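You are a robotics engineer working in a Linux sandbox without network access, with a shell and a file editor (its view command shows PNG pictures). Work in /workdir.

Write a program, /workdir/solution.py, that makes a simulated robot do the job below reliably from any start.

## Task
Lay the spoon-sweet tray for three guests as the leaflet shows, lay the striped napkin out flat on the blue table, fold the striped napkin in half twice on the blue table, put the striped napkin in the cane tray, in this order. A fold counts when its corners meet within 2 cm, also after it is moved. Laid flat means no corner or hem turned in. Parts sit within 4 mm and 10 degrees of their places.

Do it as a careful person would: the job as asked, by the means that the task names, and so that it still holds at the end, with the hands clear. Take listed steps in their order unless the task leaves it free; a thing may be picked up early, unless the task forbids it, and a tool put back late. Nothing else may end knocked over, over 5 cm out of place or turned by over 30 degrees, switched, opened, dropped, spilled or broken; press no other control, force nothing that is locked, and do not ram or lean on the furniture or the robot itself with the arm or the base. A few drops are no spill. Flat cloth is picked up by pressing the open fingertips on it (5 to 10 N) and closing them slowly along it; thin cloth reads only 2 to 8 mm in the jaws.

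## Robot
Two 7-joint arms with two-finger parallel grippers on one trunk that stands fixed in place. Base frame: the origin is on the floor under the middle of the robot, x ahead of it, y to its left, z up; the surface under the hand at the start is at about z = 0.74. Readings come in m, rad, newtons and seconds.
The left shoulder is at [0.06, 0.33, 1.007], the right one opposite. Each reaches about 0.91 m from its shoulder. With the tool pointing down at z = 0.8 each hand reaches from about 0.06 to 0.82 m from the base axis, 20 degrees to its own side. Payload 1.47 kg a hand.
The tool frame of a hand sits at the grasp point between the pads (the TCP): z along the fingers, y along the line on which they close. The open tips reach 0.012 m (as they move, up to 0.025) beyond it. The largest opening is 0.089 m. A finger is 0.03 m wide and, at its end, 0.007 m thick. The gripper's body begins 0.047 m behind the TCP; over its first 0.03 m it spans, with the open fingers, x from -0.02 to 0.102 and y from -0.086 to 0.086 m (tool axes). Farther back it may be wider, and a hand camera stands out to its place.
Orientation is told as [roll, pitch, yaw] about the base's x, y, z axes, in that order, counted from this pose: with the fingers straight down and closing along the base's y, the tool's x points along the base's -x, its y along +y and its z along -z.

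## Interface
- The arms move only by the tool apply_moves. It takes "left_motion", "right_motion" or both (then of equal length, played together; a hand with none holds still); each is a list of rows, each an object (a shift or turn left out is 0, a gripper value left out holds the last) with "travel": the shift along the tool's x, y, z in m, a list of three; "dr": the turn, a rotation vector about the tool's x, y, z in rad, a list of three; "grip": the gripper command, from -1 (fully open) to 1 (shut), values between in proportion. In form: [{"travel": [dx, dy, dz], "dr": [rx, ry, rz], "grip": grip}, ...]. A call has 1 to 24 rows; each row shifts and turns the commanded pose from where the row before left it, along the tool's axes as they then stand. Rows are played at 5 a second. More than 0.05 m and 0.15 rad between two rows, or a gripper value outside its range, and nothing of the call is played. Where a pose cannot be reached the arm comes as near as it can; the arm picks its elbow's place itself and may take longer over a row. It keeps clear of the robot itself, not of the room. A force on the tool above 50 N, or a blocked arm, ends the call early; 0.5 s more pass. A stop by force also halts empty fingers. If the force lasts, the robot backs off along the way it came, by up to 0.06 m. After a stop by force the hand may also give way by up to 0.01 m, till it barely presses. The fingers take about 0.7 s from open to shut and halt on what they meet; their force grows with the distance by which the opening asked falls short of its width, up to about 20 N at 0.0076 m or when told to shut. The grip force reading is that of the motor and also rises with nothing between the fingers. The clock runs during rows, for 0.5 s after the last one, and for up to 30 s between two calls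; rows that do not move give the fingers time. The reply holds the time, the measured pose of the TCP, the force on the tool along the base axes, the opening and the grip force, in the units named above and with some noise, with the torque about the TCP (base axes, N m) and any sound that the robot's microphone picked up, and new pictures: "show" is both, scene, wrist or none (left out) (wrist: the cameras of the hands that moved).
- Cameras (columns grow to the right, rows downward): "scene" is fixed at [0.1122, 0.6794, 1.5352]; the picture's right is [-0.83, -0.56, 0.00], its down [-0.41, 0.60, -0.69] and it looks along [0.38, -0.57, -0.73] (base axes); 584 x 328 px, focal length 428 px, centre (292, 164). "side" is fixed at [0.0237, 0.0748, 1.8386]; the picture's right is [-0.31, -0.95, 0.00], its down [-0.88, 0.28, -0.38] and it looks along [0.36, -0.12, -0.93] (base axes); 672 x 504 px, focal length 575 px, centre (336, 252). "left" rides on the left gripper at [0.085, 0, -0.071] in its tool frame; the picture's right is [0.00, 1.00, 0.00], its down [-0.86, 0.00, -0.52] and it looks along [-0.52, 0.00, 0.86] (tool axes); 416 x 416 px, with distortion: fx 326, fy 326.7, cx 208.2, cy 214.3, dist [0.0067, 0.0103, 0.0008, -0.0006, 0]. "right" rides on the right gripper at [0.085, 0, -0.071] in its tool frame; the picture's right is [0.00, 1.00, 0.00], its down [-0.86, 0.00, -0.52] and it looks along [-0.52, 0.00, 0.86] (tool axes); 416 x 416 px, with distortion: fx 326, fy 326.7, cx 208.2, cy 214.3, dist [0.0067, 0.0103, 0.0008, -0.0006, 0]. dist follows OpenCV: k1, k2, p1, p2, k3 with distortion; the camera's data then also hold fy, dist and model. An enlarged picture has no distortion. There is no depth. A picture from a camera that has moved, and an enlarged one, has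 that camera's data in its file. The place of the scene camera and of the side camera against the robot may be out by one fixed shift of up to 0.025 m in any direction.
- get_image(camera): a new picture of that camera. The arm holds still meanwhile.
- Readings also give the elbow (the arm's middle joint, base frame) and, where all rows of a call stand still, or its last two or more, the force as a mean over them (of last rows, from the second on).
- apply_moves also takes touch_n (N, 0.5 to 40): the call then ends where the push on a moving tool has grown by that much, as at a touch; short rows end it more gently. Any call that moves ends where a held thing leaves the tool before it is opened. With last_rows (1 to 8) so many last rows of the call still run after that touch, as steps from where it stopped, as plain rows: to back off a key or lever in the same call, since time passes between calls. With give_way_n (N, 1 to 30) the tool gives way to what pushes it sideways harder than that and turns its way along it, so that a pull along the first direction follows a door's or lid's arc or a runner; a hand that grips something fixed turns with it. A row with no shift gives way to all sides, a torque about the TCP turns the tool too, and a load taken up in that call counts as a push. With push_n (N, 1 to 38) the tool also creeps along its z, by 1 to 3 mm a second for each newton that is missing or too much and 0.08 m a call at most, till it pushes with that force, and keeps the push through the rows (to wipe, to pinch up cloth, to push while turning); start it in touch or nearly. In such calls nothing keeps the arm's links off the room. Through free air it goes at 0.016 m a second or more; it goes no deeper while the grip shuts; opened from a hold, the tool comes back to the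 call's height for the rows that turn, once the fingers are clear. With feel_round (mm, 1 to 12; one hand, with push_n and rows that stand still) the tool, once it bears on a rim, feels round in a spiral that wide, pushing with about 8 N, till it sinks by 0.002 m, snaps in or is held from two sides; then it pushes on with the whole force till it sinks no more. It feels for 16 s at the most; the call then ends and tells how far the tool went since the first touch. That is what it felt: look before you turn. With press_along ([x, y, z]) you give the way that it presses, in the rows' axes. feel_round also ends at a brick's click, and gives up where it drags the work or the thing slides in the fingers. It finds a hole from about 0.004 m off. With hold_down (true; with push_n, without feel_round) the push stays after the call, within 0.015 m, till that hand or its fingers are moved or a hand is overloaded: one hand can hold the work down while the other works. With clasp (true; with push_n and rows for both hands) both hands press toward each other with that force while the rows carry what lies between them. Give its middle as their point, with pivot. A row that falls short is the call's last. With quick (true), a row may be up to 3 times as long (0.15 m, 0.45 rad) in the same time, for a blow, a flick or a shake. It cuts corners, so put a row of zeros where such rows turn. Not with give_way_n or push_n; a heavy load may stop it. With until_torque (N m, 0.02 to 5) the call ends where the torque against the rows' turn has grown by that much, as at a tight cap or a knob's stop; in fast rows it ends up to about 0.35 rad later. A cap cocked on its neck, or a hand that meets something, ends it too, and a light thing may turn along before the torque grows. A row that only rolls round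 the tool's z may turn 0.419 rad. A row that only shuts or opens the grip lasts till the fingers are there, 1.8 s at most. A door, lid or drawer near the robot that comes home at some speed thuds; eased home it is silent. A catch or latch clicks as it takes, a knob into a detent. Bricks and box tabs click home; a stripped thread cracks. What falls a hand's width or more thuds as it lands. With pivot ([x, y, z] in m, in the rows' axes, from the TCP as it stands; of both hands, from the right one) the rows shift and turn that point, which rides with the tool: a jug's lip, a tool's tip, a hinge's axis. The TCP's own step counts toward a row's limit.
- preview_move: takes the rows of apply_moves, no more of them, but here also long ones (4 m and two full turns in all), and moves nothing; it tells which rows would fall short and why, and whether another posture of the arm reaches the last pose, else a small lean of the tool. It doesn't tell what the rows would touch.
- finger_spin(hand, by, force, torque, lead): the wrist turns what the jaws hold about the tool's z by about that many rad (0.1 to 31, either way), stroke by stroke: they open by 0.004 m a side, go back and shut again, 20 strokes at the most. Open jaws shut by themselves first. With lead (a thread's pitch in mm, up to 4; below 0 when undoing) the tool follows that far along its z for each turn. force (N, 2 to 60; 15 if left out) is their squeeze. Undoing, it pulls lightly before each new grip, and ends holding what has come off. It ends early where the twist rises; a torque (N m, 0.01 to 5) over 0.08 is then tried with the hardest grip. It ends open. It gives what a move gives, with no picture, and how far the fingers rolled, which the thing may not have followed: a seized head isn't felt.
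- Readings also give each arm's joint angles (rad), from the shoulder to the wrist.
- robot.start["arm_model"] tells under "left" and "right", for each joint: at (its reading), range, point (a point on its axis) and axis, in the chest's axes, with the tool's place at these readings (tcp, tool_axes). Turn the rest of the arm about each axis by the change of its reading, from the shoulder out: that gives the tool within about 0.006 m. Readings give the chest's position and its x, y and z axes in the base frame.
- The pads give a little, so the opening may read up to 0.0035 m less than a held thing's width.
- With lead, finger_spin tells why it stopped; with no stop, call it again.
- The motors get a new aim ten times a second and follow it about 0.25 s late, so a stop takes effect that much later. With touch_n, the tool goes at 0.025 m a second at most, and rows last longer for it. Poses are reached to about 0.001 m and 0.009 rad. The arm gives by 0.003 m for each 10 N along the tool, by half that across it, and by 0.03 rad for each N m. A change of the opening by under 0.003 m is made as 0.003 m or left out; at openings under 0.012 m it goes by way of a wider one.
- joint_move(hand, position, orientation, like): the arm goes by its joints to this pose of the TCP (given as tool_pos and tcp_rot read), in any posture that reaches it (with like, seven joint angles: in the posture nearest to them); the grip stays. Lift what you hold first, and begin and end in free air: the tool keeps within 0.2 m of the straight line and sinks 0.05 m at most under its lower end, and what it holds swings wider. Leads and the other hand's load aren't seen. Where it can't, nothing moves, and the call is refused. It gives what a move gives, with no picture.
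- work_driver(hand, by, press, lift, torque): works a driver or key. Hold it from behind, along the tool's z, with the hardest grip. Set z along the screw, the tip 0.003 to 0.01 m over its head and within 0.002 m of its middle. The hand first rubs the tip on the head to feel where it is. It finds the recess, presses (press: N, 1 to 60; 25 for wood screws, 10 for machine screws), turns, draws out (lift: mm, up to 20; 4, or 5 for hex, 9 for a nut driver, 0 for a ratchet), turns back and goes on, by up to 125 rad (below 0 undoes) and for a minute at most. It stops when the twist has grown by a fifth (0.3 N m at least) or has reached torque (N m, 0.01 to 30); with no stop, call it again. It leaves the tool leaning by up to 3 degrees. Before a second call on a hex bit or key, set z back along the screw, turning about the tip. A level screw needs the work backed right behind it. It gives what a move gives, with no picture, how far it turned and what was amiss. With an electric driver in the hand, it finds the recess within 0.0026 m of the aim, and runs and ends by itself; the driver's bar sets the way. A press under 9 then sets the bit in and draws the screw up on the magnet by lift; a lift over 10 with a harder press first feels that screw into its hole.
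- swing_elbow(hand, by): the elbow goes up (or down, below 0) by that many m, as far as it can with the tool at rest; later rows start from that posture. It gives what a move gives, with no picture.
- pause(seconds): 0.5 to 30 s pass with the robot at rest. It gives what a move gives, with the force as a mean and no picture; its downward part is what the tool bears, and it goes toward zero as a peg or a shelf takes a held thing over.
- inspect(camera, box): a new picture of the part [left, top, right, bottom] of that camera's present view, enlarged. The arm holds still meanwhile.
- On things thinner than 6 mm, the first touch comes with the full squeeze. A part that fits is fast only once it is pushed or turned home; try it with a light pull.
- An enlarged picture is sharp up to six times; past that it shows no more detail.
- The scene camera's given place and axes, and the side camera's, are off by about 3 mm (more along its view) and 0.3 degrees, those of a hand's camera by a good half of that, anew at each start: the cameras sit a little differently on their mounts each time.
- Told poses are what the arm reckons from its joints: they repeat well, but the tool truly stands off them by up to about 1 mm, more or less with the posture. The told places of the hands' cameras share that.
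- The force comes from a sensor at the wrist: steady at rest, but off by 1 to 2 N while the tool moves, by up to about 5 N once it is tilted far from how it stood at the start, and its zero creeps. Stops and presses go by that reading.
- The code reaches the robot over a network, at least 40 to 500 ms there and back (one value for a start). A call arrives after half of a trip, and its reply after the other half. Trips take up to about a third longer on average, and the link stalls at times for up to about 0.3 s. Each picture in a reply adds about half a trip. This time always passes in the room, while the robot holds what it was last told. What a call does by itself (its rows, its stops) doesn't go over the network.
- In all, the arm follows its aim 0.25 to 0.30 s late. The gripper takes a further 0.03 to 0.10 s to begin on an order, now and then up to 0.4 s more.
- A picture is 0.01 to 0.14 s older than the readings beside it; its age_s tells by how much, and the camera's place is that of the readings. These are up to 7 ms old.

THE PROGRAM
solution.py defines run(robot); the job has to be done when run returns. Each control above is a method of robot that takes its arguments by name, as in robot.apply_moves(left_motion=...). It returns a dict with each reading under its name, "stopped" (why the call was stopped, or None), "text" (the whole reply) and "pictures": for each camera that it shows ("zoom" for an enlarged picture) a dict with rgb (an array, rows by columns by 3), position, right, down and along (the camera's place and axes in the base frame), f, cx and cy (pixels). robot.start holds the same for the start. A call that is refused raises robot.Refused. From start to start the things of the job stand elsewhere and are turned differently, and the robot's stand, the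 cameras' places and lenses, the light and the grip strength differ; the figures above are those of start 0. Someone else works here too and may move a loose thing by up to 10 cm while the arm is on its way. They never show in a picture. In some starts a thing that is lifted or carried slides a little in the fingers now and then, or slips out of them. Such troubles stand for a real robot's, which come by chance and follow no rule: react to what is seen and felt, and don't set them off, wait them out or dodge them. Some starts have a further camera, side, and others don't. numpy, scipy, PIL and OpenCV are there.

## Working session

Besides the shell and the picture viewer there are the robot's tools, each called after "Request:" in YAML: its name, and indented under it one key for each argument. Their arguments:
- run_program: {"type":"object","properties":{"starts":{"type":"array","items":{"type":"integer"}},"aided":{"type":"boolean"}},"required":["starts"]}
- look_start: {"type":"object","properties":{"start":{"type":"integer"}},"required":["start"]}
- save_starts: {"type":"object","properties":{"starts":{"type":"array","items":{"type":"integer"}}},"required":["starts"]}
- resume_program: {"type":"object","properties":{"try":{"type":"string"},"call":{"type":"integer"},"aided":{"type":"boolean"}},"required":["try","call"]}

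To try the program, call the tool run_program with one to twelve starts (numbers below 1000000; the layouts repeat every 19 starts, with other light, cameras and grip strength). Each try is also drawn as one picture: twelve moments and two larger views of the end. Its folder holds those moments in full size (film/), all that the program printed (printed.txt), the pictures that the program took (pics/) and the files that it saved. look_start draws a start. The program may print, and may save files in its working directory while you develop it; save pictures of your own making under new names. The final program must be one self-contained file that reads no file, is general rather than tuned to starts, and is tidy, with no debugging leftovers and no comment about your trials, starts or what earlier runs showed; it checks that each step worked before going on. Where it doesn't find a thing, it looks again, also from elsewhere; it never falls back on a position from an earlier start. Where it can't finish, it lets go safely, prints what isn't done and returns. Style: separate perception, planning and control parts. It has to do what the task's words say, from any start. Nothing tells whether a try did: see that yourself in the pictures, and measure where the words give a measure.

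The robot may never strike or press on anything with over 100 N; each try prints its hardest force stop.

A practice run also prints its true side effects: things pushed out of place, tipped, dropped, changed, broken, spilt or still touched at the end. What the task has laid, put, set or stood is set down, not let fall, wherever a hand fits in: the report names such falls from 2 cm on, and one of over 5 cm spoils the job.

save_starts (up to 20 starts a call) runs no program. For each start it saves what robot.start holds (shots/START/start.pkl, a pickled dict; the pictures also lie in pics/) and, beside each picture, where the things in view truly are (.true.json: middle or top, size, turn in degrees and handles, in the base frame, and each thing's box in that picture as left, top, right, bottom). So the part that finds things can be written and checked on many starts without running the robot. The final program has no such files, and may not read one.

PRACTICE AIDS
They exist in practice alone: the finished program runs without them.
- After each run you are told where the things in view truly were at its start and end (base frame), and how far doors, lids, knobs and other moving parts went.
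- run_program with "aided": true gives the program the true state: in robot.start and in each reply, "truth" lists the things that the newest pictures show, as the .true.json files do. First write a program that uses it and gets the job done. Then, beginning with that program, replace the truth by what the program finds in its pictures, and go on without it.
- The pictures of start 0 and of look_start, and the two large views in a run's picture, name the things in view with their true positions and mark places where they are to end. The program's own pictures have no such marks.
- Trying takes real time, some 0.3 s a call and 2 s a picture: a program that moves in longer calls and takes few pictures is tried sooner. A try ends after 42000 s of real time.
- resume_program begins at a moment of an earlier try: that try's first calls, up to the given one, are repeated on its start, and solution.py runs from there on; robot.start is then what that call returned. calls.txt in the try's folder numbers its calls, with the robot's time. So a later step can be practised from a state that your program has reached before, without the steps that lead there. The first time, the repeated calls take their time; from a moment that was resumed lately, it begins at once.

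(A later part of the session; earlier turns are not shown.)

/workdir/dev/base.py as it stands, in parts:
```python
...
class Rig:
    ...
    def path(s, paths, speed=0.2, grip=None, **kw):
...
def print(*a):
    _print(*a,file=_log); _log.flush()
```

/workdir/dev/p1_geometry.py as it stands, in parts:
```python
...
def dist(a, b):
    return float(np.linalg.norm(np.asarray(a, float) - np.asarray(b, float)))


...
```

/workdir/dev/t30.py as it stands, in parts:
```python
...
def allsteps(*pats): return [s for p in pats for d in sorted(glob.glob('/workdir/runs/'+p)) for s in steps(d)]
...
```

Request:
run_program:
  starts: [220,221,222,223,224,225,226,227,228,229,230,231]
  aided: true

```text
start 220: the program ran to its end; ended at 1673 s after 664 calls; force stops 0; side effects: none; picture: runs/036_start220/film.png
truly, at the start (base frame, m): serving tray middle [0.482, 0.072, 0.761], turned 94.0 degrees; guest glass middle [0.336, 0.218, 0.778], turned 171.0 degrees; sweet dish middle [0.223, 0.32, 0.756], turned 101.0 degrees; sweet fork middle [0.287, -0.017, 0.8], turned -121.0 degrees; guest glass middle [0.441, 0.291, 0.778], turned -178.0 degrees; sweet dish middle [0.2, 0.152, 0.756], turned 153.0 degrees; sweet fork middle [0.275, -0.037, 0.8], turned -121.0 degrees; guest glass middle [0.612, 0.31, 0.778], turned 138.0 degrees; sweet dish middle [0.249, -0.154, 0.756], turned 73.0 degrees; sweet fork middle [0.267, -0.061, 0.8], turned -121.0 degrees; fig sweet jar middle [0.335, 0.07, 0.774], turned -103.0 degrees; striped napkin middle [0.431, -0.24, 0.755], its own corners [[0.339, -0.176, 0.741], [0.362, -0.22, 0.741], [0.525, -0.277, 0.741], [0.466, -0.127, 0.741]], 35% lying open; blue table top [0.555, -0.1, 0.74], turned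 90.0 degrees; cane tray top [0.342, -0.549, 0.745], turned 101.0 degrees; fork block middle [0.277, -0.039, 0.757], turned -121.0 degrees; leaflet middle [0.734, 0.01, 0.873], turned -100.0 degrees
truly, at the end (base frame, m): serving tray middle [0.482, 0.072, 0.761], turned 94.0 degrees; guest glass middle [0.336, 0.218, 0.778], turned 171.0 degrees; sweet dish middle [0.223, 0.32, 0.756], turned 101.0 degrees; sweet fork middle [0.287, -0.017, 0.8], turned -121.0 degrees; guest glass middle [0.441, 0.291, 0.778], turned -178.0 degrees; sweet dish middle [0.2, 0.152, 0.756], turned 153.0 degrees; sweet fork middle [0.275, -0.037, 0.8], turned -121.0 degrees; guest glass middle [0.612, 0.31, 0.778], turned 138.0 degrees; sweet dish middle [0.249, -0.154, 0.756], turned 73.0 degrees; sweet fork middle [0.267, -0.061, 0.8], turned -121.0 degrees; fig sweet jar middle [0.335, 0.07, 0.774], turned -103.0 degrees; striped napkin middle [0.42, -0.312, 0.743], its own corners [[0.24, -0.248, 0.741], [0.338, -0.439, 0.741], [0.565, -0.383, 0.741], [0.49, -0.135, 0.741]], 84% lying open; blue table top [0.555, -0.1, 0.74], turned 90.0 degrees; cane tray top [0.375, -0.632, 0.745], turned 101.0 degrees; cane tray middle [0.375, -0.632, 0.751], turned -79.0 degrees

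start 221: the program ran to its end; ended at 1773 s after 722 calls; force stops 0; side effects: none; picture: runs/036_start221/film.png
truly, at the start (base frame, m): serving tray middle [0.576, 0.188, 0.761], turned -91.0 degrees; guest glass middle [0.485, 0.5, 0.778], turned 63.0 degrees; sweet dish middle [0.655, 0.618, 0.756], turned 164.0 degrees; sweet fork middle [0.331, 0.151, 0.8], turned -97.0 degrees; guest glass middle [0.347, 0.513, 0.778], turned -124.0 degrees; sweet dish middle [0.445, 0.378, 0.756], turned -93.0 degrees; sweet fork middle [0.328, 0.127, 0.8], turned -97.0 degrees; guest glass middle [0.449, 0.246, 0.778], turned 61.0 degrees; sweet dish middle [0.355, 0.366, 0.756], turned 163.0 degrees; sweet fork middle [0.33, 0.103, 0.8], turned -97.0 degrees; fig sweet jar middle [0.441, 0.144, 0.774], turned -108.0 degrees; striped napkin middle [0.508, -0.041, 0.756], its own corners [[0.399, 0.0, 0.741], [0.44, -0.036, 0.741], [0.592, -0.049, 0.741], [0.527, 0.047, 0.769]], 33% lying open; blue table top [0.655, 0.1, 0.74], turned 90.0 degrees; cane tray top [0.416, -0.315, 0.745], turned 100.0 degrees; fork block middle [0.331, 0.127, 0.757], turned -97.0 degrees; cane tray middle [0.416, -0.315, 0.751], turned -80.0 degrees
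truly, at the end (base frame, m): serving tray middle [0.576, 0.188, 0.761], turned -91.0 degrees; guest glass middle [0.485, 0.5, 0.778], turned 63.0 degrees; sweet dish middle [0.655, 0.618, 0.756], turned 164.0 degrees; sweet fork middle [0.331, 0.151, 0.8], turned -97.0 degrees; guest glass middle [0.347, 0.513, 0.778], turned -124.0 degrees; sweet dish middle [0.445, 0.378, 0.756], turned -93.0 degrees; sweet fork middle [0.328, 0.127, 0.8], turned -97.0 degrees; guest glass middle [0.449, 0.246, 0.778], turned 61.0 degrees; sweet dish middle [0.355, 0.366, 0.756], turned 163.0 degrees; sweet fork middle [0.33, 0.103, 0.8], turned -97.0 degrees; fig sweet jar middle [0.441, 0.144, 0.774], turned -108.0 degrees; striped napkin middle [0.477, -0.162, 0.742], its own corners [[0.599, -0.261, 0.742], [0.521, -0.006, 0.757], [0.308, -0.078, 0.741], [0.411, -0.321, 0.753]], 88% lying open; blue table top [0.655, 0.1, 0.74], turned 90.0 degrees; cane tray top [0.43, -0.493, 0.745], turned 100.0 degrees; cane tray middle [0.43, -0.493, 0.751], turned -80.0 degrees

start 222: the program ran to its end; ended at 1695 s after 791 calls; force stops 0; side effects: none; picture: runs/036_start222/film.png
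truly, at the start (base frame, m): serving tray middle [0.46, 0.054, 0.761], turned -85.0 degrees; guest glass middle [0.29, 0.212, 0.778], turned -11.0 degrees; sweet dish middle [0.356, 0.381, 0.756], turned 0.0 degrees; sweet fork middle [0.235, -0.066, 0.8], turned -67.0 degrees; guest glass middle [0.612, 0.421, 0.778], turned -18.0 degrees; sweet dish middle [0.515, 0.477, 0.756], turned 86.0 degrees; sweet fork middle [0.244, -0.088, 0.8], turned -67.0 degrees; guest glass middle [0.473, 0.35, 0.778], turned 53.0 degrees; sweet dish middle [0.299, 0.076, 0.756], turned 1.0 degrees; sweet fork middle [0.258, -0.109, 0.8], turned -67.0 degrees; fig sweet jar middle [0.387, 0.279, 0.774], turned -122.0 degrees; striped napkin middle [0.386, -0.23, 0.754], its own corners [[0.285, -0.172, 0.742], [0.305, -0.214, 0.741], [0.479, -0.256, 0.741], [0.47, -0.152, 0.741]], 31% lying open; blue table top [0.555, -0.05, 0.74], turned 90.0 degrees; cane tray top [0.404, -0.491, 0.745], turned 56.0 degrees; leaflet middle [0.751, 0.151, 0.873], turned -88.0 degrees; fork block middle [0.246, -0.087, 0.757], turned -67.0 degrees
truly, at the end (base frame, m): serving tray middle [0.512, 0.052, 0.761], turned -84.0 degrees; guest glass middle [0.29, 0.212, 0.778], turned -11.0 degrees; sweet dish middle [0.356, 0.381, 0.756], turned 0.0 degrees; sweet fork middle [0.235, -0.066, 0.8], turned -67.0 degrees; guest glass middle [0.612, 0.421, 0.778], turned -18.0 degrees; sweet dish middle [0.515, 0.477, 0.756], turned 86.0 degrees; sweet fork middle [0.244, -0.088, 0.8], turned -67.0 degrees; guest glass middle [0.473, 0.35, 0.778], turned 53.0 degrees; sweet dish middle [0.299, 0.076, 0.756], turned 1.0 degrees; sweet fork middle [0.258, -0.109, 0.8], turned -67.0 degrees; fig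 sweet jar middle [0.387, 0.279, 0.774], turned -122.0 degrees; striped napkin middle [0.399, -0.311, 0.742], its own corners [[0.36, -0.483, 0.741], [0.578, -0.373, 0.744], [0.463, -0.132, 0.743], [0.221, -0.251, 0.741]], 94% lying open; blue table top [0.555, -0.05, 0.74], turned 90.0 degrees; cane tray top [0.271, -0.613, 0.745], turned 56.0 degrees; cane tray middle [0.271, -0.613, 0.751], turned -124.0 degrees

start 223: the program ran to its end; ended at 1913 s after 771 calls; force stops 0; side effects: none; picture: runs/036_start223/film.png
truly, at the start (base frame, m): serving tray middle [0.49, 0.22, 0.761], turned -82.0 degrees; guest glass middle [0.334, 0.264, 0.778], turned 159.0 degrees; sweet dish middle [0.371, 0.656, 0.756], turned -76.0 degrees; sweet fork middle [0.226, 0.169, 0.8], turned -67.0 degrees; guest glass middle [0.384, 0.421, 0.778], turned -19.0 degrees; sweet dish middle [0.293, 0.362, 0.756], turned 50.0 degrees; sweet fork middle [0.236, 0.147, 0.8], turned -67.0 degrees; guest glass middle [0.479, 0.512, 0.778], turned -142.0 degrees; sweet dish middle [0.255, 0.276, 0.756], turned -90.0 degrees; sweet fork middle [0.25, 0.127, 0.8], turned -67.0 degrees; fig sweet jar middle [0.352, 0.046, 0.774], turned 79.0 degrees; striped napkin middle [0.408, -0.04, 0.755], its own corners [[0.292, -0.006, 0.747], [0.336, -0.038, 0.741], [0.518, -0.048, 0.741], [0.461, 0.059, 0.741]], 33% lying open; blue table top [0.555, 0.1, 0.74], turned 90.0 degrees; cane tray top [0.317, -0.27, 0.745], turned 84.0 degrees; fork block middle [0.238, 0.148, 0.757], turned -67.0 degrees; cane tray middle [0.317, -0.27, 0.751], turned -96.0 degrees
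truly, at the end (base frame, m): serving tray middle [0.49, 0.22, 0.761], turned -82.0 degrees; guest glass middle [0.334, 0.264, 0.778], turned 159.0 degrees; sweet dish middle [0.371, 0.656, 0.756], turned -76.0 degrees; sweet fork middle [0.226, 0.169, 0.8], turned -67.0 degrees; guest glass middle [0.384, 0.421, 0.778], turned -19.0 degrees; sweet dish middle [0.293, 0.362, 0.756], turned 50.0 degrees; sweet fork middle [0.236, 0.147, 0.8], turned -67.0 degrees; guest glass middle [0.479, 0.512, 0.778], turned -142.0 degrees; sweet dish middle [0.255, 0.276, 0.756], turned -90.0 degrees; sweet fork middle [0.25, 0.127, 0.8], turned -67.0 degrees; fig sweet jar middle [0.353, 0.046, 0.774], turned 80.0 degrees; striped napkin middle [0.458, -0.216, 0.742], its own corners [[0.275, -0.151, 0.741], [0.525, -0.033, 0.741], [0.641, -0.28, 0.741], [0.407, -0.374, 0.752]], 98% lying open; blue table top [0.555, 0.1, 0.74], turned 90.0 degrees; cane tray top [0.385, -0.527, 0.745], turned 86.0 degrees; cane tray middle [0.385, -0.527, 0.751], turned -94.0 degrees

start 224: the program ran to its end; ended at 1838 s after 782 calls; force stops 0; side effects: none; picture: runs/036_start224/film.png
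truly, at the start (base frame, m): serving tray middle [0.658, 0.056, 0.761], turned -92.0 degrees; guest glass middle [0.807, 0.348, 0.778], turned -80.0 degrees; sweet dish middle [0.539, 0.336, 0.756], turned 100.0 degrees; sweet fork middle [0.41, 0.04, 0.8], turned -93.0 degrees; guest glass middle [0.536, 0.435, 0.778], turned 32.0 degrees; sweet dish middle [0.484, 0.045, 0.756], turned 100.0 degrees; sweet fork middle [0.408, 0.016, 0.8], turned -93.0 degrees; guest glass middle [0.484, 0.209, 0.778], turned -150.0 degrees; sweet dish middle [0.387, 0.223, 0.756], turned 50.0 degrees; sweet fork middle [0.413, -0.008, 0.8], turned -93.0 degrees; fig sweet jar middle [0.619, 0.304, 0.774], turned 93.0 degrees; striped napkin middle [0.548, -0.224, 0.755], its own corners [[0.434, -0.187, 0.741], [0.478, -0.226, 0.741], [0.643, -0.228, 0.741], [0.606, -0.13, 0.741]], 31% lying open; blue table top [0.705, -0.05, 0.74], turned 90.0 degrees; cane tray top [0.561, -0.462, 0.745], turned 94.0 degrees; fork block middle [0.411, 0.016, 0.757], turned -93.0 degrees; cane tray middle [0.561, -0.462, 0.751], turned -86.0 degrees
truly, at the end (base frame, m): serving tray middle [0.658, 0.059, 0.761], turned -93.0 degrees; guest glass middle [0.807, 0.348, 0.778], turned -80.0 degrees; sweet dish middle [0.539, 0.336, 0.756], turned 100.0 degrees; sweet fork middle [0.41, 0.04, 0.8], turned -93.0 degrees; guest glass middle [0.536, 0.435, 0.778], turned 32.0 degrees; sweet dish middle [0.484, 0.045, 0.756], turned 100.0 degrees; sweet fork middle [0.408, 0.016, 0.8], turned -93.0 degrees; guest glass middle [0.484, 0.209, 0.778], turned -150.0 degrees; sweet dish middle [0.387, 0.223, 0.756], turned 50.0 degrees; sweet fork middle [0.413, -0.008, 0.8], turned -93.0 degrees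; fig sweet jar middle [0.619, 0.304, 0.774], turned 93.0 degrees; striped napkin middle [0.547, -0.303, 0.742], its own corners [[0.519, -0.494, 0.741], [0.361, -0.276, 0.741], [0.574, -0.11, 0.743], [0.735, -0.33, 0.748]], 99% lying open; blue table top [0.705, -0.05, 0.74], turned 90.0 degrees; cane tray top [0.528, -0.607, 0.745], turned 94.0 degrees

start 225: the program ran to its end; ended at 1598 s after 626 calls; force stops 0; side effects: none; picture: runs/036_start225/film.png
truly, at the start (base frame, m): serving tray middle [0.589, 0.185, 0.761], turned -93.0 degrees; guest glass middle [0.452, 0.305, 0.778], turned 138.0 degrees; sweet dish middle [0.389, 0.423, 0.756], turned 8.0 degrees; sweet fork middle [0.329, 0.05, 0.8], turned -51.0 degrees; guest glass middle [0.692, 0.42, 0.778], turned 90.0 degrees; sweet dish middle [0.332, 0.333, 0.756], turned -60.0 degrees; sweet fork middle [0.344, 0.031, 0.8], turned -51.0 degrees; guest glass middle [0.484, 0.424, 0.778], turned -129.0 degrees; sweet dish middle [0.37, 0.182, 0.756], turned -125.0 degrees; sweet fork middle [0.364, 0.016, 0.8], turned -51.0 degrees; fig sweet jar middle [0.46, 0.071, 0.774], turned 23.0 degrees; striped napkin middle [0.529, -0.149, 0.756], its own corners [[0.44, -0.086, 0.741], [0.468, -0.131, 0.741], [0.629, -0.192, 0.741], [0.577, -0.061, 0.741]], 31% lying open; blue table top [0.655, 0.05, 0.74], turned 90.0 degrees; cane tray top [0.509, -0.385, 0.745], turned 120.0 degrees; fork block middle [0.346, 0.033, 0.757], turned -51.0 degrees; cane tray middle [0.509, -0.385, 0.751], turned -60.0 degrees
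truly, at the end (base frame, m): serving tray middle [0.589, 0.185, 0.761], turned -93.0 degrees; guest glass middle [0.452, 0.305, 0.778], turned 138.0 degrees; sweet dish middle [0.389, 0.423, 0.756], turned 8.0 degrees; sweet fork middle [0.329, 0.05, 0.8], turned -51.0 degrees; guest glass middle [0.692, 0.42, 0.778], turned 90.0 degrees; sweet dish middle [0.332, 0.333, 0.756], turned -60.0 degrees; sweet fork middle [0.344, 0.031, 0.8], turned -51.0 degrees; guest glass middle [0.484, 0.424, 0.778], turned -129.0 degrees; sweet dish middle [0.37, 0.182, 0.756], turned -125.0 degrees; sweet fork middle [0.364, 0.016, 0.8], turned -51.0 degrees; fig sweet jar middle [0.44, 0.085, 0.774], turned 40.0 degrees; striped napkin middle [0.468, -0.164, 0.744], its own corners [[0.529, -0.039, 0.758], [0.629, -0.217, 0.741], [0.409, -0.34, 0.743], [0.357, -0.114, 0.741]], 77% lying open; blue table top [0.655, 0.05, 0.74], turned 90.0 degrees; cane tray top [0.517, -0.494, 0.745], turned 119.0 degrees

start 226: the program ran to its end; ended at 1727 s after 698 calls; force stops 0; side effects: none; picture: runs/036_start226/film.png
truly, at the start (base frame, m): serving tray middle [0.507, 0.156, 0.761], turned -95.0 degrees; guest glass middle [0.638, 0.519, 0.778], turned -131.0 degrees; sweet dish middle [0.284, 0.322, 0.756], turned -142.0 degrees; sweet fork middle [0.256, 0.06, 0.8], turned -107.0 degrees; guest glass middle [0.552, 0.442, 0.778], turned 3.0 degrees; sweet dish middle [0.427, 0.437, 0.756], turned -121.0 degrees; sweet fork middle [0.249, 0.037, 0.8], turned -107.0 degrees; guest glass middle [0.383, 0.543, 0.778], turned 5.0 degrees; sweet dish middle [0.269, 0.227, 0.756], turned 175.0 degrees; sweet fork middle [0.247, 0.013, 0.8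], turned -107.0 degrees; fig sweet jar middle [0.368, 0.13, 0.774], turned 1.0 degrees; striped napkin middle [0.403, -0.171, 0.755], its own corners [[0.322, -0.084, 0.741], [0.347, -0.137, 0.741], [0.49, -0.233, 0.741], [0.5, -0.122, 0.741]], 31% lying open; blue table top [0.555, 0.0, 0.74], turned 90.0 degrees; cane tray top [0.397, -0.445, 0.745], turned 77.0 degrees; fork block middle [0.251, 0.036, 0.757], turned -107.0 degrees; leaflet middle [0.745, 0.095, 0.873], turned -90.0 degrees
truly, at the end (base frame, m): serving tray middle [0.507, 0.156, 0.761], turned -95.0 degrees; guest glass middle [0.638, 0.519, 0.778], turned -131.0 degrees; sweet dish middle [0.284, 0.322, 0.756], turned -142.0 degrees; sweet fork middle [0.256, 0.06, 0.8], turned -107.0 degrees; guest glass middle [0.552, 0.442, 0.778], turned 3.0 degrees; sweet dish middle [0.427, 0.437, 0.756], turned -121.0 degrees; sweet fork middle [0.249, 0.037, 0.8], turned -107.0 degrees; guest glass middle [0.383, 0.543, 0.778], turned 5.0 degrees; sweet dish middle [0.269, 0.227, 0.756], turned 175.0 degrees; sweet fork middle [0.247, 0.013, 0.8], turned -107.0 degrees; fig sweet jar middle [0.368, 0.13, 0.774], turned 1.0 degrees; striped napkin middle [0.499, -0.188, 0.746], its own corners [[0.382, -0.281, 0.741], [0.616, -0.307, 0.747], [0.441, -0.207, 0.745], [0.422, -0.111, 0.743]], 52% lying open; blue table top [0.555, 0.0, 0.74], turned 90.0 degrees; cane tray top [0.352, -0.554, 0.745], turned 77.0 degrees; cane tray middle [0.352, -0.554, 0.751], turned -103.0 degrees

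start 227: the program ran to its end; ended at 1731 s after 716 calls; force stops 0; side effects: none; picture: runs/036_start227/film.png
truly, at the start (base frame, m): serving tray middle [0.61, 0.044, 0.761], turned -83.0 degrees; guest glass middle [0.68, 0.445, 0.778], turned -64.0 degrees; sweet dish middle [0.379, 0.39, 0.756], turned -71.0 degrees; sweet fork middle [0.32, 0.073, 0.8], turned -84.0 degrees; guest glass middle [0.56, 0.486, 0.778], turned 107.0 degrees; sweet dish middle [0.408, 0.141, 0.756], turned -152.0 degrees; sweet fork middle [0.323, 0.049, 0.8], turned -84.0 degrees; guest glass middle [0.659, 0.363, 0.778], turned 64.0 degrees; sweet dish middle [0.45, 0.236, 0.756], turned -89.0 degrees; sweet fork middle [0.33, 0.026, 0.8], turned -84.0 degrees; fig sweet jar middle [0.553, 0.373, 0.774], turned 169.0 degrees; striped napkin middle [0.572, -0.213, 0.755], its own corners [[0.482, -0.139, 0.743], [0.51, -0.182, 0.741], [0.656, -0.252, 0.741], [0.622, -0.133, 0.741]], 30% lying open; blue table top [0.655, -0.05, 0.74], turned 90.0 degrees; cane tray top [0.582, -0.518, 0.745], turned 118.0 degrees; fork block middle [0.325, 0.049, 0.757], turned -84.0 degrees
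truly, at the end (base frame, m): serving tray middle [0.61, 0.044, 0.761], turned -83.0 degrees; guest glass middle [0.68, 0.445, 0.778], turned -64.0 degrees; sweet dish middle [0.379, 0.39, 0.756], turned -71.0 degrees; sweet fork middle [0.32, 0.073, 0.8], turned -84.0 degrees; guest glass middle [0.56, 0.486, 0.778], turned 107.0 degrees; sweet dish middle [0.408, 0.141, 0.756], turned -152.0 degrees; sweet fork middle [0.323, 0.049, 0.8], turned -84.0 degrees; guest glass middle [0.659, 0.363, 0.778], turned 64.0 degrees; sweet dish middle [0.45, 0.236, 0.756], turned -89.0 degrees; sweet fork middle [0.33, 0.026, 0.8], turned -84.0 degrees; fig sweet jar middle [0.553, 0.373, 0.774], turned 169.0 degrees; striped napkin middle [0.484, -0.294, 0.743], its own corners [[0.447, -0.486, 0.744], [0.641, -0.321, 0.751], [0.511, -0.114, 0.741], [0.304, -0.257, 0.741]], 92% lying open; blue table top [0.655, -0.05, 0.74], turned 90.0 degrees; cane tray top [0.563, -0.606, 0.745], turned 118.0 degrees

start 228: the program ran to its end; ended at 1663 s after 606 calls; force stops 0; side effects: none; picture: runs/036_start228/film.png
truly, at the start (base frame, m): serving tray middle [0.536, 0.117, 0.761], turned -98.0 degrees; guest glass middle [0.41, 0.405, 0.778], turned 129.0 degrees; sweet dish middle [0.271, 0.227, 0.756], turned 111.0 degrees; sweet fork middle [0.344, 0.09, 0.8], turned -78.0 degrees; guest glass middle [0.54, 0.428, 0.778], turned 31.0 degrees; sweet dish middle [0.361, 0.3, 0.756], turned -75.0 degrees; sweet fork middle [0.349, 0.066, 0.8], turned -78.0 degrees; guest glass middle [0.496, 0.326, 0.778], turned 56.0 degrees; sweet dish middle [0.449, -0.097, 0.756], turned -111.0 degrees; sweet fork middle [0.359, 0.044, 0.8], turned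 -78.0 degrees; fig sweet jar middle [0.374, 0.199, 0.774], turned 131.0 degrees; striped napkin middle [0.468, -0.205, 0.755], its own corners [[0.357, -0.154, 0.741], [0.399, -0.19, 0.741], [0.548, -0.212, 0.741], [0.526, -0.111, 0.742]], 32% lying open; blue table top [0.605, -0.05, 0.74], turned 90.0 degrees; cane tray top [0.466, -0.45, 0.745], turned 128.0 degrees; fork block middle [0.352, 0.067, 0.757], turned -78.0 degrees; leaflet middle [0.81, -0.002, 0.873], turned -92.0 degrees
truly, at the end (base frame, m): serving tray middle [0.536, 0.117, 0.761], turned -98.0 degrees; guest glass middle [0.41, 0.405, 0.778], turned 129.0 degrees; sweet dish middle [0.271, 0.227, 0.756], turned 111.0 degrees; sweet fork middle [0.344, 0.09, 0.8], turned -78.0 degrees; guest glass middle [0.54, 0.428, 0.778], turned 31.0 degrees; sweet dish middle [0.361, 0.3, 0.756], turned -75.0 degrees; sweet fork middle [0.349, 0.066, 0.8], turned -78.0 degrees; guest glass middle [0.496, 0.326, 0.778], turned 56.0 degrees; sweet dish middle [0.449, -0.097, 0.756], turned -111.0 degrees; sweet fork middle [0.359, 0.044, 0.8], turned -78.0 degrees; fig sweet jar middle [0.374, 0.199, 0.774], turned 131.0 degrees; striped napkin middle [0.417, -0.311, 0.742], its own corners [[0.255, -0.209, 0.742], [0.345, -0.432, 0.741], [0.535, -0.355, 0.741], [0.524, -0.156, 0.741]], 85% lying open; blue table top [0.605, -0.05, 0.74], turned 90.0 degrees; cane tray top [0.507, -0.634, 0.745], turned 128.0 degrees; cane tray middle [0.507, -0.634, 0.751], turned -52.0 degrees

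start 229: the program ran to its end; ended at 1750 s after 601 calls; force stops 0; side effects: none; picture: runs/036_start229/film.png
truly, at the start (base frame, m): serving tray middle [0.639, 0.168, 0.761], turned -98.0 degrees; guest glass middle [0.553, 0.379, 0.778], turned 1.0 degrees; sweet dish middle [0.465, 0.143, 0.756], turned -66.0 degrees; sweet fork middle [0.371, 0.148, 0.8], turned -94.0 degrees; guest glass middle [0.655, 0.409, 0.778], turned 173.0 degrees; sweet dish middle [0.732, 0.514, 0.756], turned -83.0 degrees; sweet fork middle [0.369, 0.124, 0.8], turned -94.0 degrees; guest glass middle [0.408, 0.442, 0.778], turned 123.0 degrees; sweet dish middle [0.44, 0.342, 0.756], turned 71.0 degrees; sweet fork middle [0.373, 0.099, 0.8], turned -94.0 degrees; fig sweet jar middle [0.42, -0.049, 0.774], turned -66.0 degrees; striped napkin middle [0.553, -0.135, 0.755], its own corners [[0.462, -0.07, 0.741], [0.481, -0.1, 0.741], [0.651, -0.175, 0.741], [0.624, -0.059, 0.741]], 31% lying open; blue table top [0.705, 0.05, 0.74], turned 90.0 degrees; cane tray top [0.606, -0.383, 0.745], turned 85.0 degrees; fork block middle [0.372, 0.123, 0.757], turned -94.0 degrees; cane tray middle [0.606, -0.383, 0.751], turned -95.0 degrees
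truly, at the end (base frame, m): serving tray middle [0.639, 0.168, 0.761], turned -98.0 degrees; guest glass middle [0.553, 0.379, 0.778], turned 1.0 degrees; sweet dish middle [0.465, 0.143, 0.756], turned -66.0 degrees; sweet fork middle [0.371, 0.148, 0.8], turned -94.0 degrees; guest glass middle [0.655, 0.409, 0.778], turned 173.0 degrees; sweet dish middle [0.732, 0.514, 0.756], turned -83.0 degrees; sweet fork middle [0.369, 0.124, 0.8], turned -94.0 degrees; guest glass middle [0.408, 0.442, 0.778], turned 123.0 degrees; sweet dish middle [0.44, 0.342, 0.756], turned 71.0 degrees; sweet fork middle [0.373, 0.099, 0.8], turned -94.0 degrees; fig sweet jar middle [0.419, -0.029, 0.774], turned -62.0 degrees; striped napkin middle [0.456, -0.164, 0.748], its own corners [[0.45, -0.235, 0.741], [0.437, -0.185, 0.741], [0.406, -0.203, 0.742], [0.397, -0.234, 0.747]], 28% lying open; blue table top [0.705, 0.05, 0.74], turned 90.0 degrees; cane tray top [0.664, -0.534, 0.745], turned 85.0 degrees

start 230: the program ran to its end; ended at 1552 s after 693 calls; force stops 0; side effects: none; picture: runs/036_start230/film.png
truly, at the start (base frame, m): serving tray middle [0.552, 0.145, 0.761], turned -79.0 degrees; guest glass middle [0.343, 0.307, 0.778], turned -174.0 degrees; sweet dish middle [0.424, 0.538, 0.756], turned 131.0 degrees; sweet fork middle [0.377, 0.152, 0.8], turned -87.0 degrees; guest glass middle [0.507, 0.425, 0.778], turned -89.0 degrees; sweet dish middle [0.394, -0.043, 0.756], turned 73.0 degrees; sweet fork middle [0.378, 0.128, 0.8], turned -87.0 degrees; guest glass middle [0.56, 0.351, 0.778], turned -61.0 degrees; sweet dish middle [0.36, 0.407, 0.756], turned 65.0 degrees; sweet fork middle [0.385, 0.105, 0.8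], turned -87.0 degrees; fig sweet jar middle [0.669, 0.389, 0.774], turned -111.0 degrees; striped napkin middle [0.59, -0.135, 0.754], its own corners [[0.525, -0.038, 0.741], [0.532, -0.092, 0.741], [0.675, -0.209, 0.741], [0.687, -0.086, 0.742]], 31% lying open; blue table top [0.655, 0.05, 0.74], turned 90.0 degrees; cane tray top [0.504, -0.424, 0.745], turned 107.0 degrees; fork block middle [0.381, 0.129, 0.757], turned -87.0 degrees
truly, at the end (base frame, m): serving tray middle [0.552, 0.145, 0.761], turned -79.0 degrees; guest glass middle [0.343, 0.307, 0.778], turned -174.0 degrees; sweet dish middle [0.424, 0.538, 0.756], turned 131.0 degrees; sweet fork middle [0.377, 0.152, 0.8], turned -87.0 degrees; guest glass middle [0.507, 0.425, 0.778], turned -89.0 degrees; sweet dish middle [0.389, -0.04, 0.756], turned 68.0 degrees; sweet fork middle [0.378, 0.128, 0.8], turned -87.0 degrees; guest glass middle [0.56, 0.351, 0.778], turned -61.0 degrees; sweet dish middle [0.36, 0.407, 0.756], turned 65.0 degrees; sweet fork middle [0.385, 0.105, 0.8], turned -87.0 degrees; fig sweet jar middle [0.669, 0.389, 0.774], turned -111.0 degrees; striped napkin middle [0.462, -0.216, 0.744], its own corners [[0.429, -0.397, 0.741], [0.615, -0.251, 0.748], [0.487, -0.061, 0.748], [0.354, -0.146, 0.744]], 79% lying open; blue table top [0.655, 0.05, 0.74], turned 90.0 degrees; cane tray top [0.495, -0.545, 0.745], turned 107.0 degrees; cane tray middle [0.495, -0.545, 0.751], turned -73.0 degrees

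start 231: the program ran to its end; ended at 1776 s after 704 calls; force stops 0; side effects: none; picture: runs/036_start231/film.png
truly, at the start (base frame, m): serving tray middle [0.547, 0.307, 0.761], turned 179.0 degrees; guest glass middle [0.61, 0.614, 0.778], turned 96.0 degrees; sweet dish middle [0.35, 0.435, 0.756], turned -75.0 degrees; sweet fork middle [0.354, 0.165, 0.8], turned -88.0 degrees; guest glass middle [0.473, 0.483, 0.778], turned -132.0 degrees; sweet dish middle [0.442, 0.066, 0.756], turned 164.0 degrees; sweet fork middle [0.355, 0.141, 0.8], turned -88.0 degrees; guest glass middle [0.467, 0.592, 0.778], turned 16.0 degrees; sweet dish middle [0.344, 0.267, 0.756], turned 86.0 degrees; sweet fork middle [0.362, 0.117, 0.8], turned -88.0 degrees; fig sweet jar middle [0.541, 0.13, 0.774], turned 20.0 degrees; striped napkin middle [0.555, -0.143, 0.757], its own corners [[0.453, -0.093, 0.741], [0.492, -0.126, 0.74], [0.652, -0.17, 0.741], [0.611, -0.056, 0.744]], 31% lying open; blue table top [0.655, 0.05, 0.74], turned 90.0 degrees; cane tray top [0.518, -0.403, 0.745], turned 58.0 degrees; fork block middle [0.358, 0.141, 0.757], turned -88.0 degrees
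truly, at the end (base frame, m): serving tray middle [0.547, 0.307, 0.761], turned 179.0 degrees; guest glass middle [0.61, 0.614, 0.778], turned 96.0 degrees; sweet dish middle [0.35, 0.435, 0.756], turned -75.0 degrees; sweet fork middle [0.354, 0.165, 0.8], turned -88.0 degrees; guest glass middle [0.473, 0.483, 0.778], turned -132.0 degrees; sweet dish middle [0.442, 0.066, 0.756], turned 164.0 degrees; sweet fork middle [0.355, 0.141, 0.8], turned -88.0 degrees; guest glass middle [0.467, 0.592, 0.778], turned 16.0 degrees; sweet dish middle [0.344, 0.267, 0.756], turned 86.0 degrees; sweet fork middle [0.362, 0.117, 0.8], turned -88.0 degrees; fig sweet jar middle [0.541, 0.13, 0.774], turned 20.0 degrees; striped napkin middle [0.581, -0.126, 0.75], its own corners [[0.582, -0.225, 0.743], [0.644, -0.224, 0.745], [0.525, -0.07, 0.743], [0.507, -0.015, 0.742]], 27% lying open; blue table top [0.655, 0.05, 0.74], turned 90.0 degrees; cane tray top [0.538, -0.491, 0.745], turned 58.0 degrees
```

```bash
cd /workdir; export OMP_NUM_THREADS=1; python3 dev/t30.py '036*'; cat > dev/t34.py <<'E'
import sys; sys.path.insert(0,'/workdir/dev')
from t32 import *
last=None
for s in allsteps(*sys.argv[1:]):
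    a,b=s['a'],s['b']
    if s['d']!=last: print('\n'+s['d'][-3:],end=' '); last=s['d']
    f=lambda st:'%.0f'%(100*st['share'])+('' if 'off' not in st or st['share']<0.9 else ('s' if st['sides'].min()<260 else '')+'['+' '.join('%.0f/%.0f'%(st['off'][i],st['z'][i]) for i in range(4) if st['off'][i]>8 or st['z'][i]>5.5)+']')
    if s['kind']=='wipe' and 'setback' not in s and 'corner' in s.get('opt',''):
        i=int(s['opt'].split('corner=')[1]); o=s['opt'].split()[0][5:]
        mv=1000*np.median(np.linalg.norm(b['C'][:,:2]-a['C'][:,:2],axis=1))
        print('W%s c%d'%(o,i),('%.0f/%.0f>%.0f/%.0f'%(a['off'][i],a['z'][i],b['off'][i],b['z'][i]) if i<4 else 'd%.0f>%.0f'%(a['d'],b['d'])) if 'off' in a and 'off' in b else '?','m%.0f |'%mv,end=' ')
    else:
        D=np.sort([1000*dist(p,q) for p,q in itertools.combinations(b['C'],2)])
        print({'spread':'','tug':'t','flip':'FLIP','fold':'FOLD','wipe':'W'}.get(s['kind'],s['kind'])+('x' if 'setback' in s else ''),('e%.0f'%D[1] if b['share']>0.4 else 'E%.0f'%D[5]) if s['kind']=='fold' else f(b),'|',end=' ')
E
python3 dev/t34.py '036*' | sed 's/  */ /g'
```

```text
457

220 t 46 | 85 | 89 | 89 | 91s[28/1 37/1] | 88 | 92s[28/1 48/5] | 92s[27/1 47/5] | 91s[27/1 44/5] | 92s[27/1 38/7] | 92s[28/1 44/5] | 90s[20/0 43/5] | 93s[3/7 34/2] | 88 | 91s[21/1 25/2] | 88 | 91s[17/0 30/2] | 89 | 90s[34/1 24/1] | 90s[26/1 30/1] | 90s[26/3 27/1] | 88 | 90s[28/4 27/9] | 91s[30/1 29/5] | 85 | 86 | 90s[31/1 14/1] | 89 | 88 | 86 | 89 | 
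221 t 44 | 86 | 101[10/1 11/1] | W5/1.7 c2 10/1>10/1 m1 | W5/1.7 c2 10/1>8/1 m0 | W5/1 c2 8/1>8/1 m0 | W5/1.7 c3 11/1>5/1 m0 | FOLD e7 | 55 | 94s[21/3 70/1] | 104[6/8] | W5/1 c2 6/8>4/1 m0 | FOLD e4 | FOLD E38 | t 64 | 68 | 101[23/1 1/6] | W5/1.7 c1 23/1>23/1 m0 | W5/1 c1 23/1>23/1 m1 | W10/2.6 c1 23/1>21/1 m15 | W5/1 c3 0/6>3/7 m0 | W5/1 c3 3/7>3/7 m0 | W10/2.6 c3 3/7>1/6 m14 | FLIP 90 | 103[19/9] | W10/2.6 c1 19/9>11/11 m12 | W5/2.6 c1 11/11>8/11 m1 | W5/1 c1 8/11>7/10 m1 | FOLD e13 | FOLD E81 | t 44 | 49 | 48 | 48 | t 43 | 30 | 43 | 61 | 95s[8/1 14/9 23/1] | 101[15/11 18/0] | W5/2.6 c1 15/11>10/8 m0 | W5/2.6 c1 10/8>10/8 m0 | W5/2.6 c1 10/8>10/7 m0 | W10/1.7 c3 17/0>17/1 m18 | W10/1.7 c3 17/1>16/1 m38 | 
222 t 33 | t 33 | 56 | 68 | 73 | 117 | tx 70 | 65 | 89 | 91s[29/1 12/3] | 93s[38/1 9/1] | 94s[10/1 13/1] | 96s[12/1 10/1] | 99s[13/1 10/1] | 99s[13/1 10/1] | 98s[11/1 12/1] | 99s[14/1 10/1] | 99s[11/1 10/1] | 99s[13/1 9/1] | 99s[12/1 10/1] | 99s[13/1 11/1] | 99s[13/1 9/1] | 98s[12/1 11/1] | 98s[13/1 15/1] | 98s[12/1 8/1] | 98s[13/1 11/1] | 99s[14/1 10/1] | 99s[14/1 12/1] | 99s[10/1] | 99s[11/1 9/1] | 99s[11/1 12/1] | 99s[11/1 10/1] | 99s[14/1 9/1] | 99s[14/1 10/1] | 
223 t 42 | 45 | 44 | 43 | t 43 | 78 | 100[18/5 12/17] | W10/1 c1 18/5>15/8 m14 | 102[14/8] | W5/1.7 c1 14/8>7/9 m0 | W5/1 c1 7/9>6/8 m0 | W5/1 c1 6/8>7/8 m0 | FOLD e15 | FOLD E23 | t 27 | 40 | 60 | 99[34/12 9/12 47/1] | W5/2.6 c1 34/12>15/13 m1 | W5/1.7 c1 15/13>8/12 m0 | W10/1.7 c1 8/12>10/12 m17 | x 98s[10/1 10/13 9/11 48/1] | 100[28/17 9/12 49/1] | W10/1.7 c1 28/17>14/18 m17 | W5/1.7 c0 10/1>9/1 m1 | W5/1.7 c0 9/1>8/1 m0 | W10/1 c2 10/12>7/8 m9 | W10/1.7 c2 7/8>7/8 m13 | W10/2.6 c2 7/8>8/8 m17 | W10/1.7 c3 51/1>55/1 m7 | W5/1.7 c3 55/1>54/1 m1 | W5/1.7 c3 54/1>54/1 m0 | FLIP 83 | 100[9/1 20/1 9/1 49/7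] | W10/2.6 c1 20/1>24/1 m16 | W5/1.7 c1 24/1>24/1 m0 | W5/1 c1 24/1>24/1 m0 | W10/2.6 c2 11/1>11/1 m11 | W10/2.6 c3 48/7>35/16 m27 | W5/1.7 c3 35/16>32/22 m0 | W5/2.6 c3 32/22>32/21 m32 | FLIP 89 | 102[27/13 27/1] | W10/1 c1 27/13>24/17 m17 | W10/1.7 c1 24/17>19/17 m14 | W10/1.7 c1 19/17>19/17 m14 | W10/1 c3 26/1>28/1 m72 | W5/1 c3 28/1>26/1 m1 | W5/2.6 c3 26/1>26/1 m0 | FLIP 90 | 
224 t 43 | 78 | 91s[17/17 9/14 14/1] | 101[7/7 3/7] | W5/2.6 c0 7/7>8/6 m1 | W10/1.7 c0 8/6>5/5 m9 | W5/1 c1 1/7>2/7 m1 | W10/2.6 c1 2/7>2/8 m15 | W10/1.7 c1 2/8>4/7 m8 | FOLD e13 | 102[5/6 4/7 10/1] | W5/2.6 c0 5/6>7/5 m1 | W10/1 c1 4/7>4/8 m14 | W5/2.6 c0 6/6>7/6 m0 | W10/1.7 c0 7/6>4/6 m13 | W10/1 c1 3/8>4/8 m12 | W10/1.7 c1 4/8>4/8 m13 | FOLD e13 | FOLD E36 | 35 | t 33 | 38 | 65 | 89 | 95s[25/1] | 99s[26/1] | 101[4/6 21/0] | W5/1 c0 7/3>8/3 m0 | W10/2.6 c0 8/3>141/2 m13 | W5/1 c3 30/0>32/1 m0 | W5/2.6 c3 32/1>31/1 m0 | W10/2.6 c3 31/1>17/1 m12 | FLIP 93s[25/4 21/14 23/11] | 100s[11/1 19/1 24/11] | x 99s[9/1 12/1 25/11] | 103[13/1 23/11] | W5/2.6 c1 13/1>13/1 m0 | W5/1 c1 13/1>12/1 m0 | W10/1 c1 12/1>12/1 m10 | W5/1.7 c3 23/11>15/17 m0 | W10/1.7 c3 15/17>13/14 m13 | W5/1 c3 13/14>10/14 m1 | FOLD e9 | FOLD E18 | t 40 | 91s[25/1 23/1 11/16] | 101[10/1 9/1 10/1 3/8] | W5/2.6 c0 10/1>8/1 m1 | W5/1 c1 9/1>4/1 m0 | W10/1 c2 11/1>4/3 m11 | W10/2.6 c3 4/7>3/8 m14 | 
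225 t 45 | 57 | 83 | 100s[17/12 17/1] | 103[12/12] | W10/1.7 c1 12/12>8/10 m16 | W10/1 c1 8/10>8/10 m13 | FOLD e20 | FOLD E57 | t 39 | 54 | 104s[198/1 64/7 20/1] | 104s[170/1 64/5 41/1] | 105s[178/1 64/6 12/1 44/1] | 102s[65/3 189/5] | 102[10/10] | W10/1.7 c1 10/10>12/1 m14 | W5/1.7 c1 12/1>15/1 m0 | W5/2.6 c1 15/1>16/1 m0 | FLIP 93s[28/6 13/11 25/17] | 103[13/7] | W10/2.6 c1 13/7>10/7 m20 | FOLD e21 | FOLD E39 | t 40 | 41 | 51 | 52 | 52 | 90s[30/18 18/1 20/5] | 92s[30/22 19/1 15/1 35/3] | 
226 t 29 | t 45 | t 37 | tx 38 | t 68 | 76 | 98s[14/1] | 102[] | FOLD e6 | 47 | 91s[30/1 31/1] | 82 | 102[] | FOLD e4 | 47 | t 40 | t 32 | t 30 | 34 | t 36 | 76 | 91s[32/4 23/1 11/10] | 91s[23/2 20/1 12/10] | 91s[10/11 17/1 4/12] | 100[7/8 18/1 19/16] | W5/1 c0 7/8>7/7 m1 | W10/1 c0 7/7>4/7 m10 | W10/1 c0 4/7>4/7 m11 | W5/1.7 c1 18/1>16/1 m0 | W5/2.6 c1 16/1>17/1 m0 | W5/2.6 c1 17/1>17/1 m0 | W10/1.7 c2 19/16>6/13 m8 | W10/2.6 c2 6/13>6/13 m7 | W10/2.6 c2 6/13>6/13 m9 | FLIP 90s[20/16 18/11 12/1 29/16] | 102[20/7] | W5/2.6 c1 20/7>11/12 m0 | W5/2.6 c1 11/12>10/12 m0 | W5/1 c1 10/12>4/10 m33 | W5/1 c0 6/1>5/1 m1 | W5/1.7 c0 5/1>4/1 m1 | FOLD e13 | FOLD E106 | t 33 | 
227 t 34 | t 33 | 47 | 43 | t 43 | t 33 | t 33 | 71 | 94s[6/9 33/12 5/7 17/1] | 96s[27/12 13/8 14/1] | 97s[26/11 13/2 9/1] | 97s[26/12 13/2 14/1] | 98s[26/11 13/2] | 97s[26/11 12/2 11/1] | 99s[25/11 12/2] | 97s[26/11 12/3 17/1] | 99s[26/11 13/3 9/1] | 98s[25/11 11/3 13/1] | 99s[25/11 13/3] | 97s[24/11 12/2 20/1] | 95s[26/11 13/2 24/1] | 94s[27/11 13/2 29/1] | 95s[26/11 13/1 28/1] | 97s[26/11 12/3 21/1] | 97s[25/11 13/2 23/1] | 96s[27/11 12/1 25/1] | 99s[25/11 12/2 11/1] | 99s[26/11 12/2 9/1] | 95s[25/11 13/2 25/1] | 99s[26/11 12/2 11/1] | 96s[26/11 11/1 25/1] | 96s[26/11 12/1 26/1] | 
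228 t 44 | 82 | 87 | 88 | 85 | 89 | 88 | 88 | 85 | 89 | 90s[22/1 40/1] | 91s[24/2 43/1] | 90 | 89 | 90 | 89 | 86 | 88 | 89 | 86 | 81 | 87 | 90 | 88 | 89 | 89 | 89 | 89 | 
229 t 35 | t 31 | 60 | 75 | 91s[9/3 7/8 28/1] | 97s[18/1 5/8 38/1 8/1] | 98s[5/8 34/1] | 97s[5/8 34/1 13/1] | 101[3/8 34/1] | W10/1.7 c1 3/8>2/8 m12 | W5/1.7 c1 2/8>3/8 m0 | W5/1 c1 3/8>4/8 m0 | W10/1.7 c2 33/1>1/1 m12 | FOLD e13 | 52 | 43 | t 34 | 59 | x 60 | 82 | 94s[5/8 17/1] | 101[7/9] | W10/1 c1 7/9>4/9 m13 | W5/2.6 c1 4/9>4/8 m0 | W10/2.6 c1 4/8>5/9 m14 | FOLD e10 | FOLD E16 | t 45 | 79 | 101[8/12] | W10/1.7 c1 8/12>89/12 m18 | W5/1 c1 89/12>96/10 m0 | W5/1 c1 96/10>2/10 m0 | FOLD e8 | 
230 t 35 | t 34 | 70 | 95s[12/7 6/6 56/2 10/1] | 103[8/6 5/6 10/1] | W10/1 c0 8/6>1/1 m10 | W10/1 c1 4/6>3/7 m8 | W5/1.7 c1 3/7>3/6 m1 | W5/1 c1 3/6>3/6 m0 | FOLD e8 | 54 | 49 | 41 | 41 | t 37 | 34 | 52 | 82 | 89 | 94s[16/5 36/10 10/0 43/1] | 91s[12/6 35/9 21/2 51/1] | 90 | 92s[38/9 38/10 34/1] | 93s[37/9 18/4 37/1] | 91s[9/1 35/9 23/2 43/1] | 96s[34/8 13/1 34/1] | 92s[10/1 34/9 10/9 46/1] | 96s[14/1 38/8 26/1 29/1] | 94s[14/1 31/9 16/5 48/1] | 94s[13/1 34/9 16/15 43/3] | 93s[13/1 36/8 14/5 54/0] | 93s[33/8 22/1 35/1] | 92s[11/1 32/8 15/6 53/1] | 92s[33/7 22/2 49/11] | 95s[11/1 35/8 18/9 54/1] | 
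231 t 46 | 63 | 100[3/9 18/10 12/3] | W10/1.7 c0 3/9>4/7 m11 | W5/1.7 c0 4/7>4/7 m1 | W10/1 c0 4/7>3/7 m13 | W5/2.6 c1 18/10>12/1 m31 | W10/1 c1 12/1>14/1 m13 | W5/1.7 c1 14/1>13/1 m0 | W5/1 c2 10/3>9/2 m0 | W10/2.6 c2 9/2>5/3 m11 | FOLD e11 | 52 | 100s[17/2 20/1 14/3] | 96s[16/2 26/1 10/1] | 104[11/4 9/2] | W5/2.6 c1 11/4>7/2 m1 | W5/2.6 c2 8/2>9/2 m1 | W5/2.6 c2 9/2>9/2 m1 | W5/1 c2 9/2>9/2 m0 | FOLD e6 | FOLD E57 | t 37 | 33 | x 35 | 42 | 53 | 94s[45/1] | 97s[39/1] | 103[26/0] | W5/1 c1 26/0>7/1 m0 | FOLD e10 | 104[] | FOLD e5 | FOLD E49 | t 40 | 43 | x 43 | 48 | t 48 | 35 | 31 | 
```

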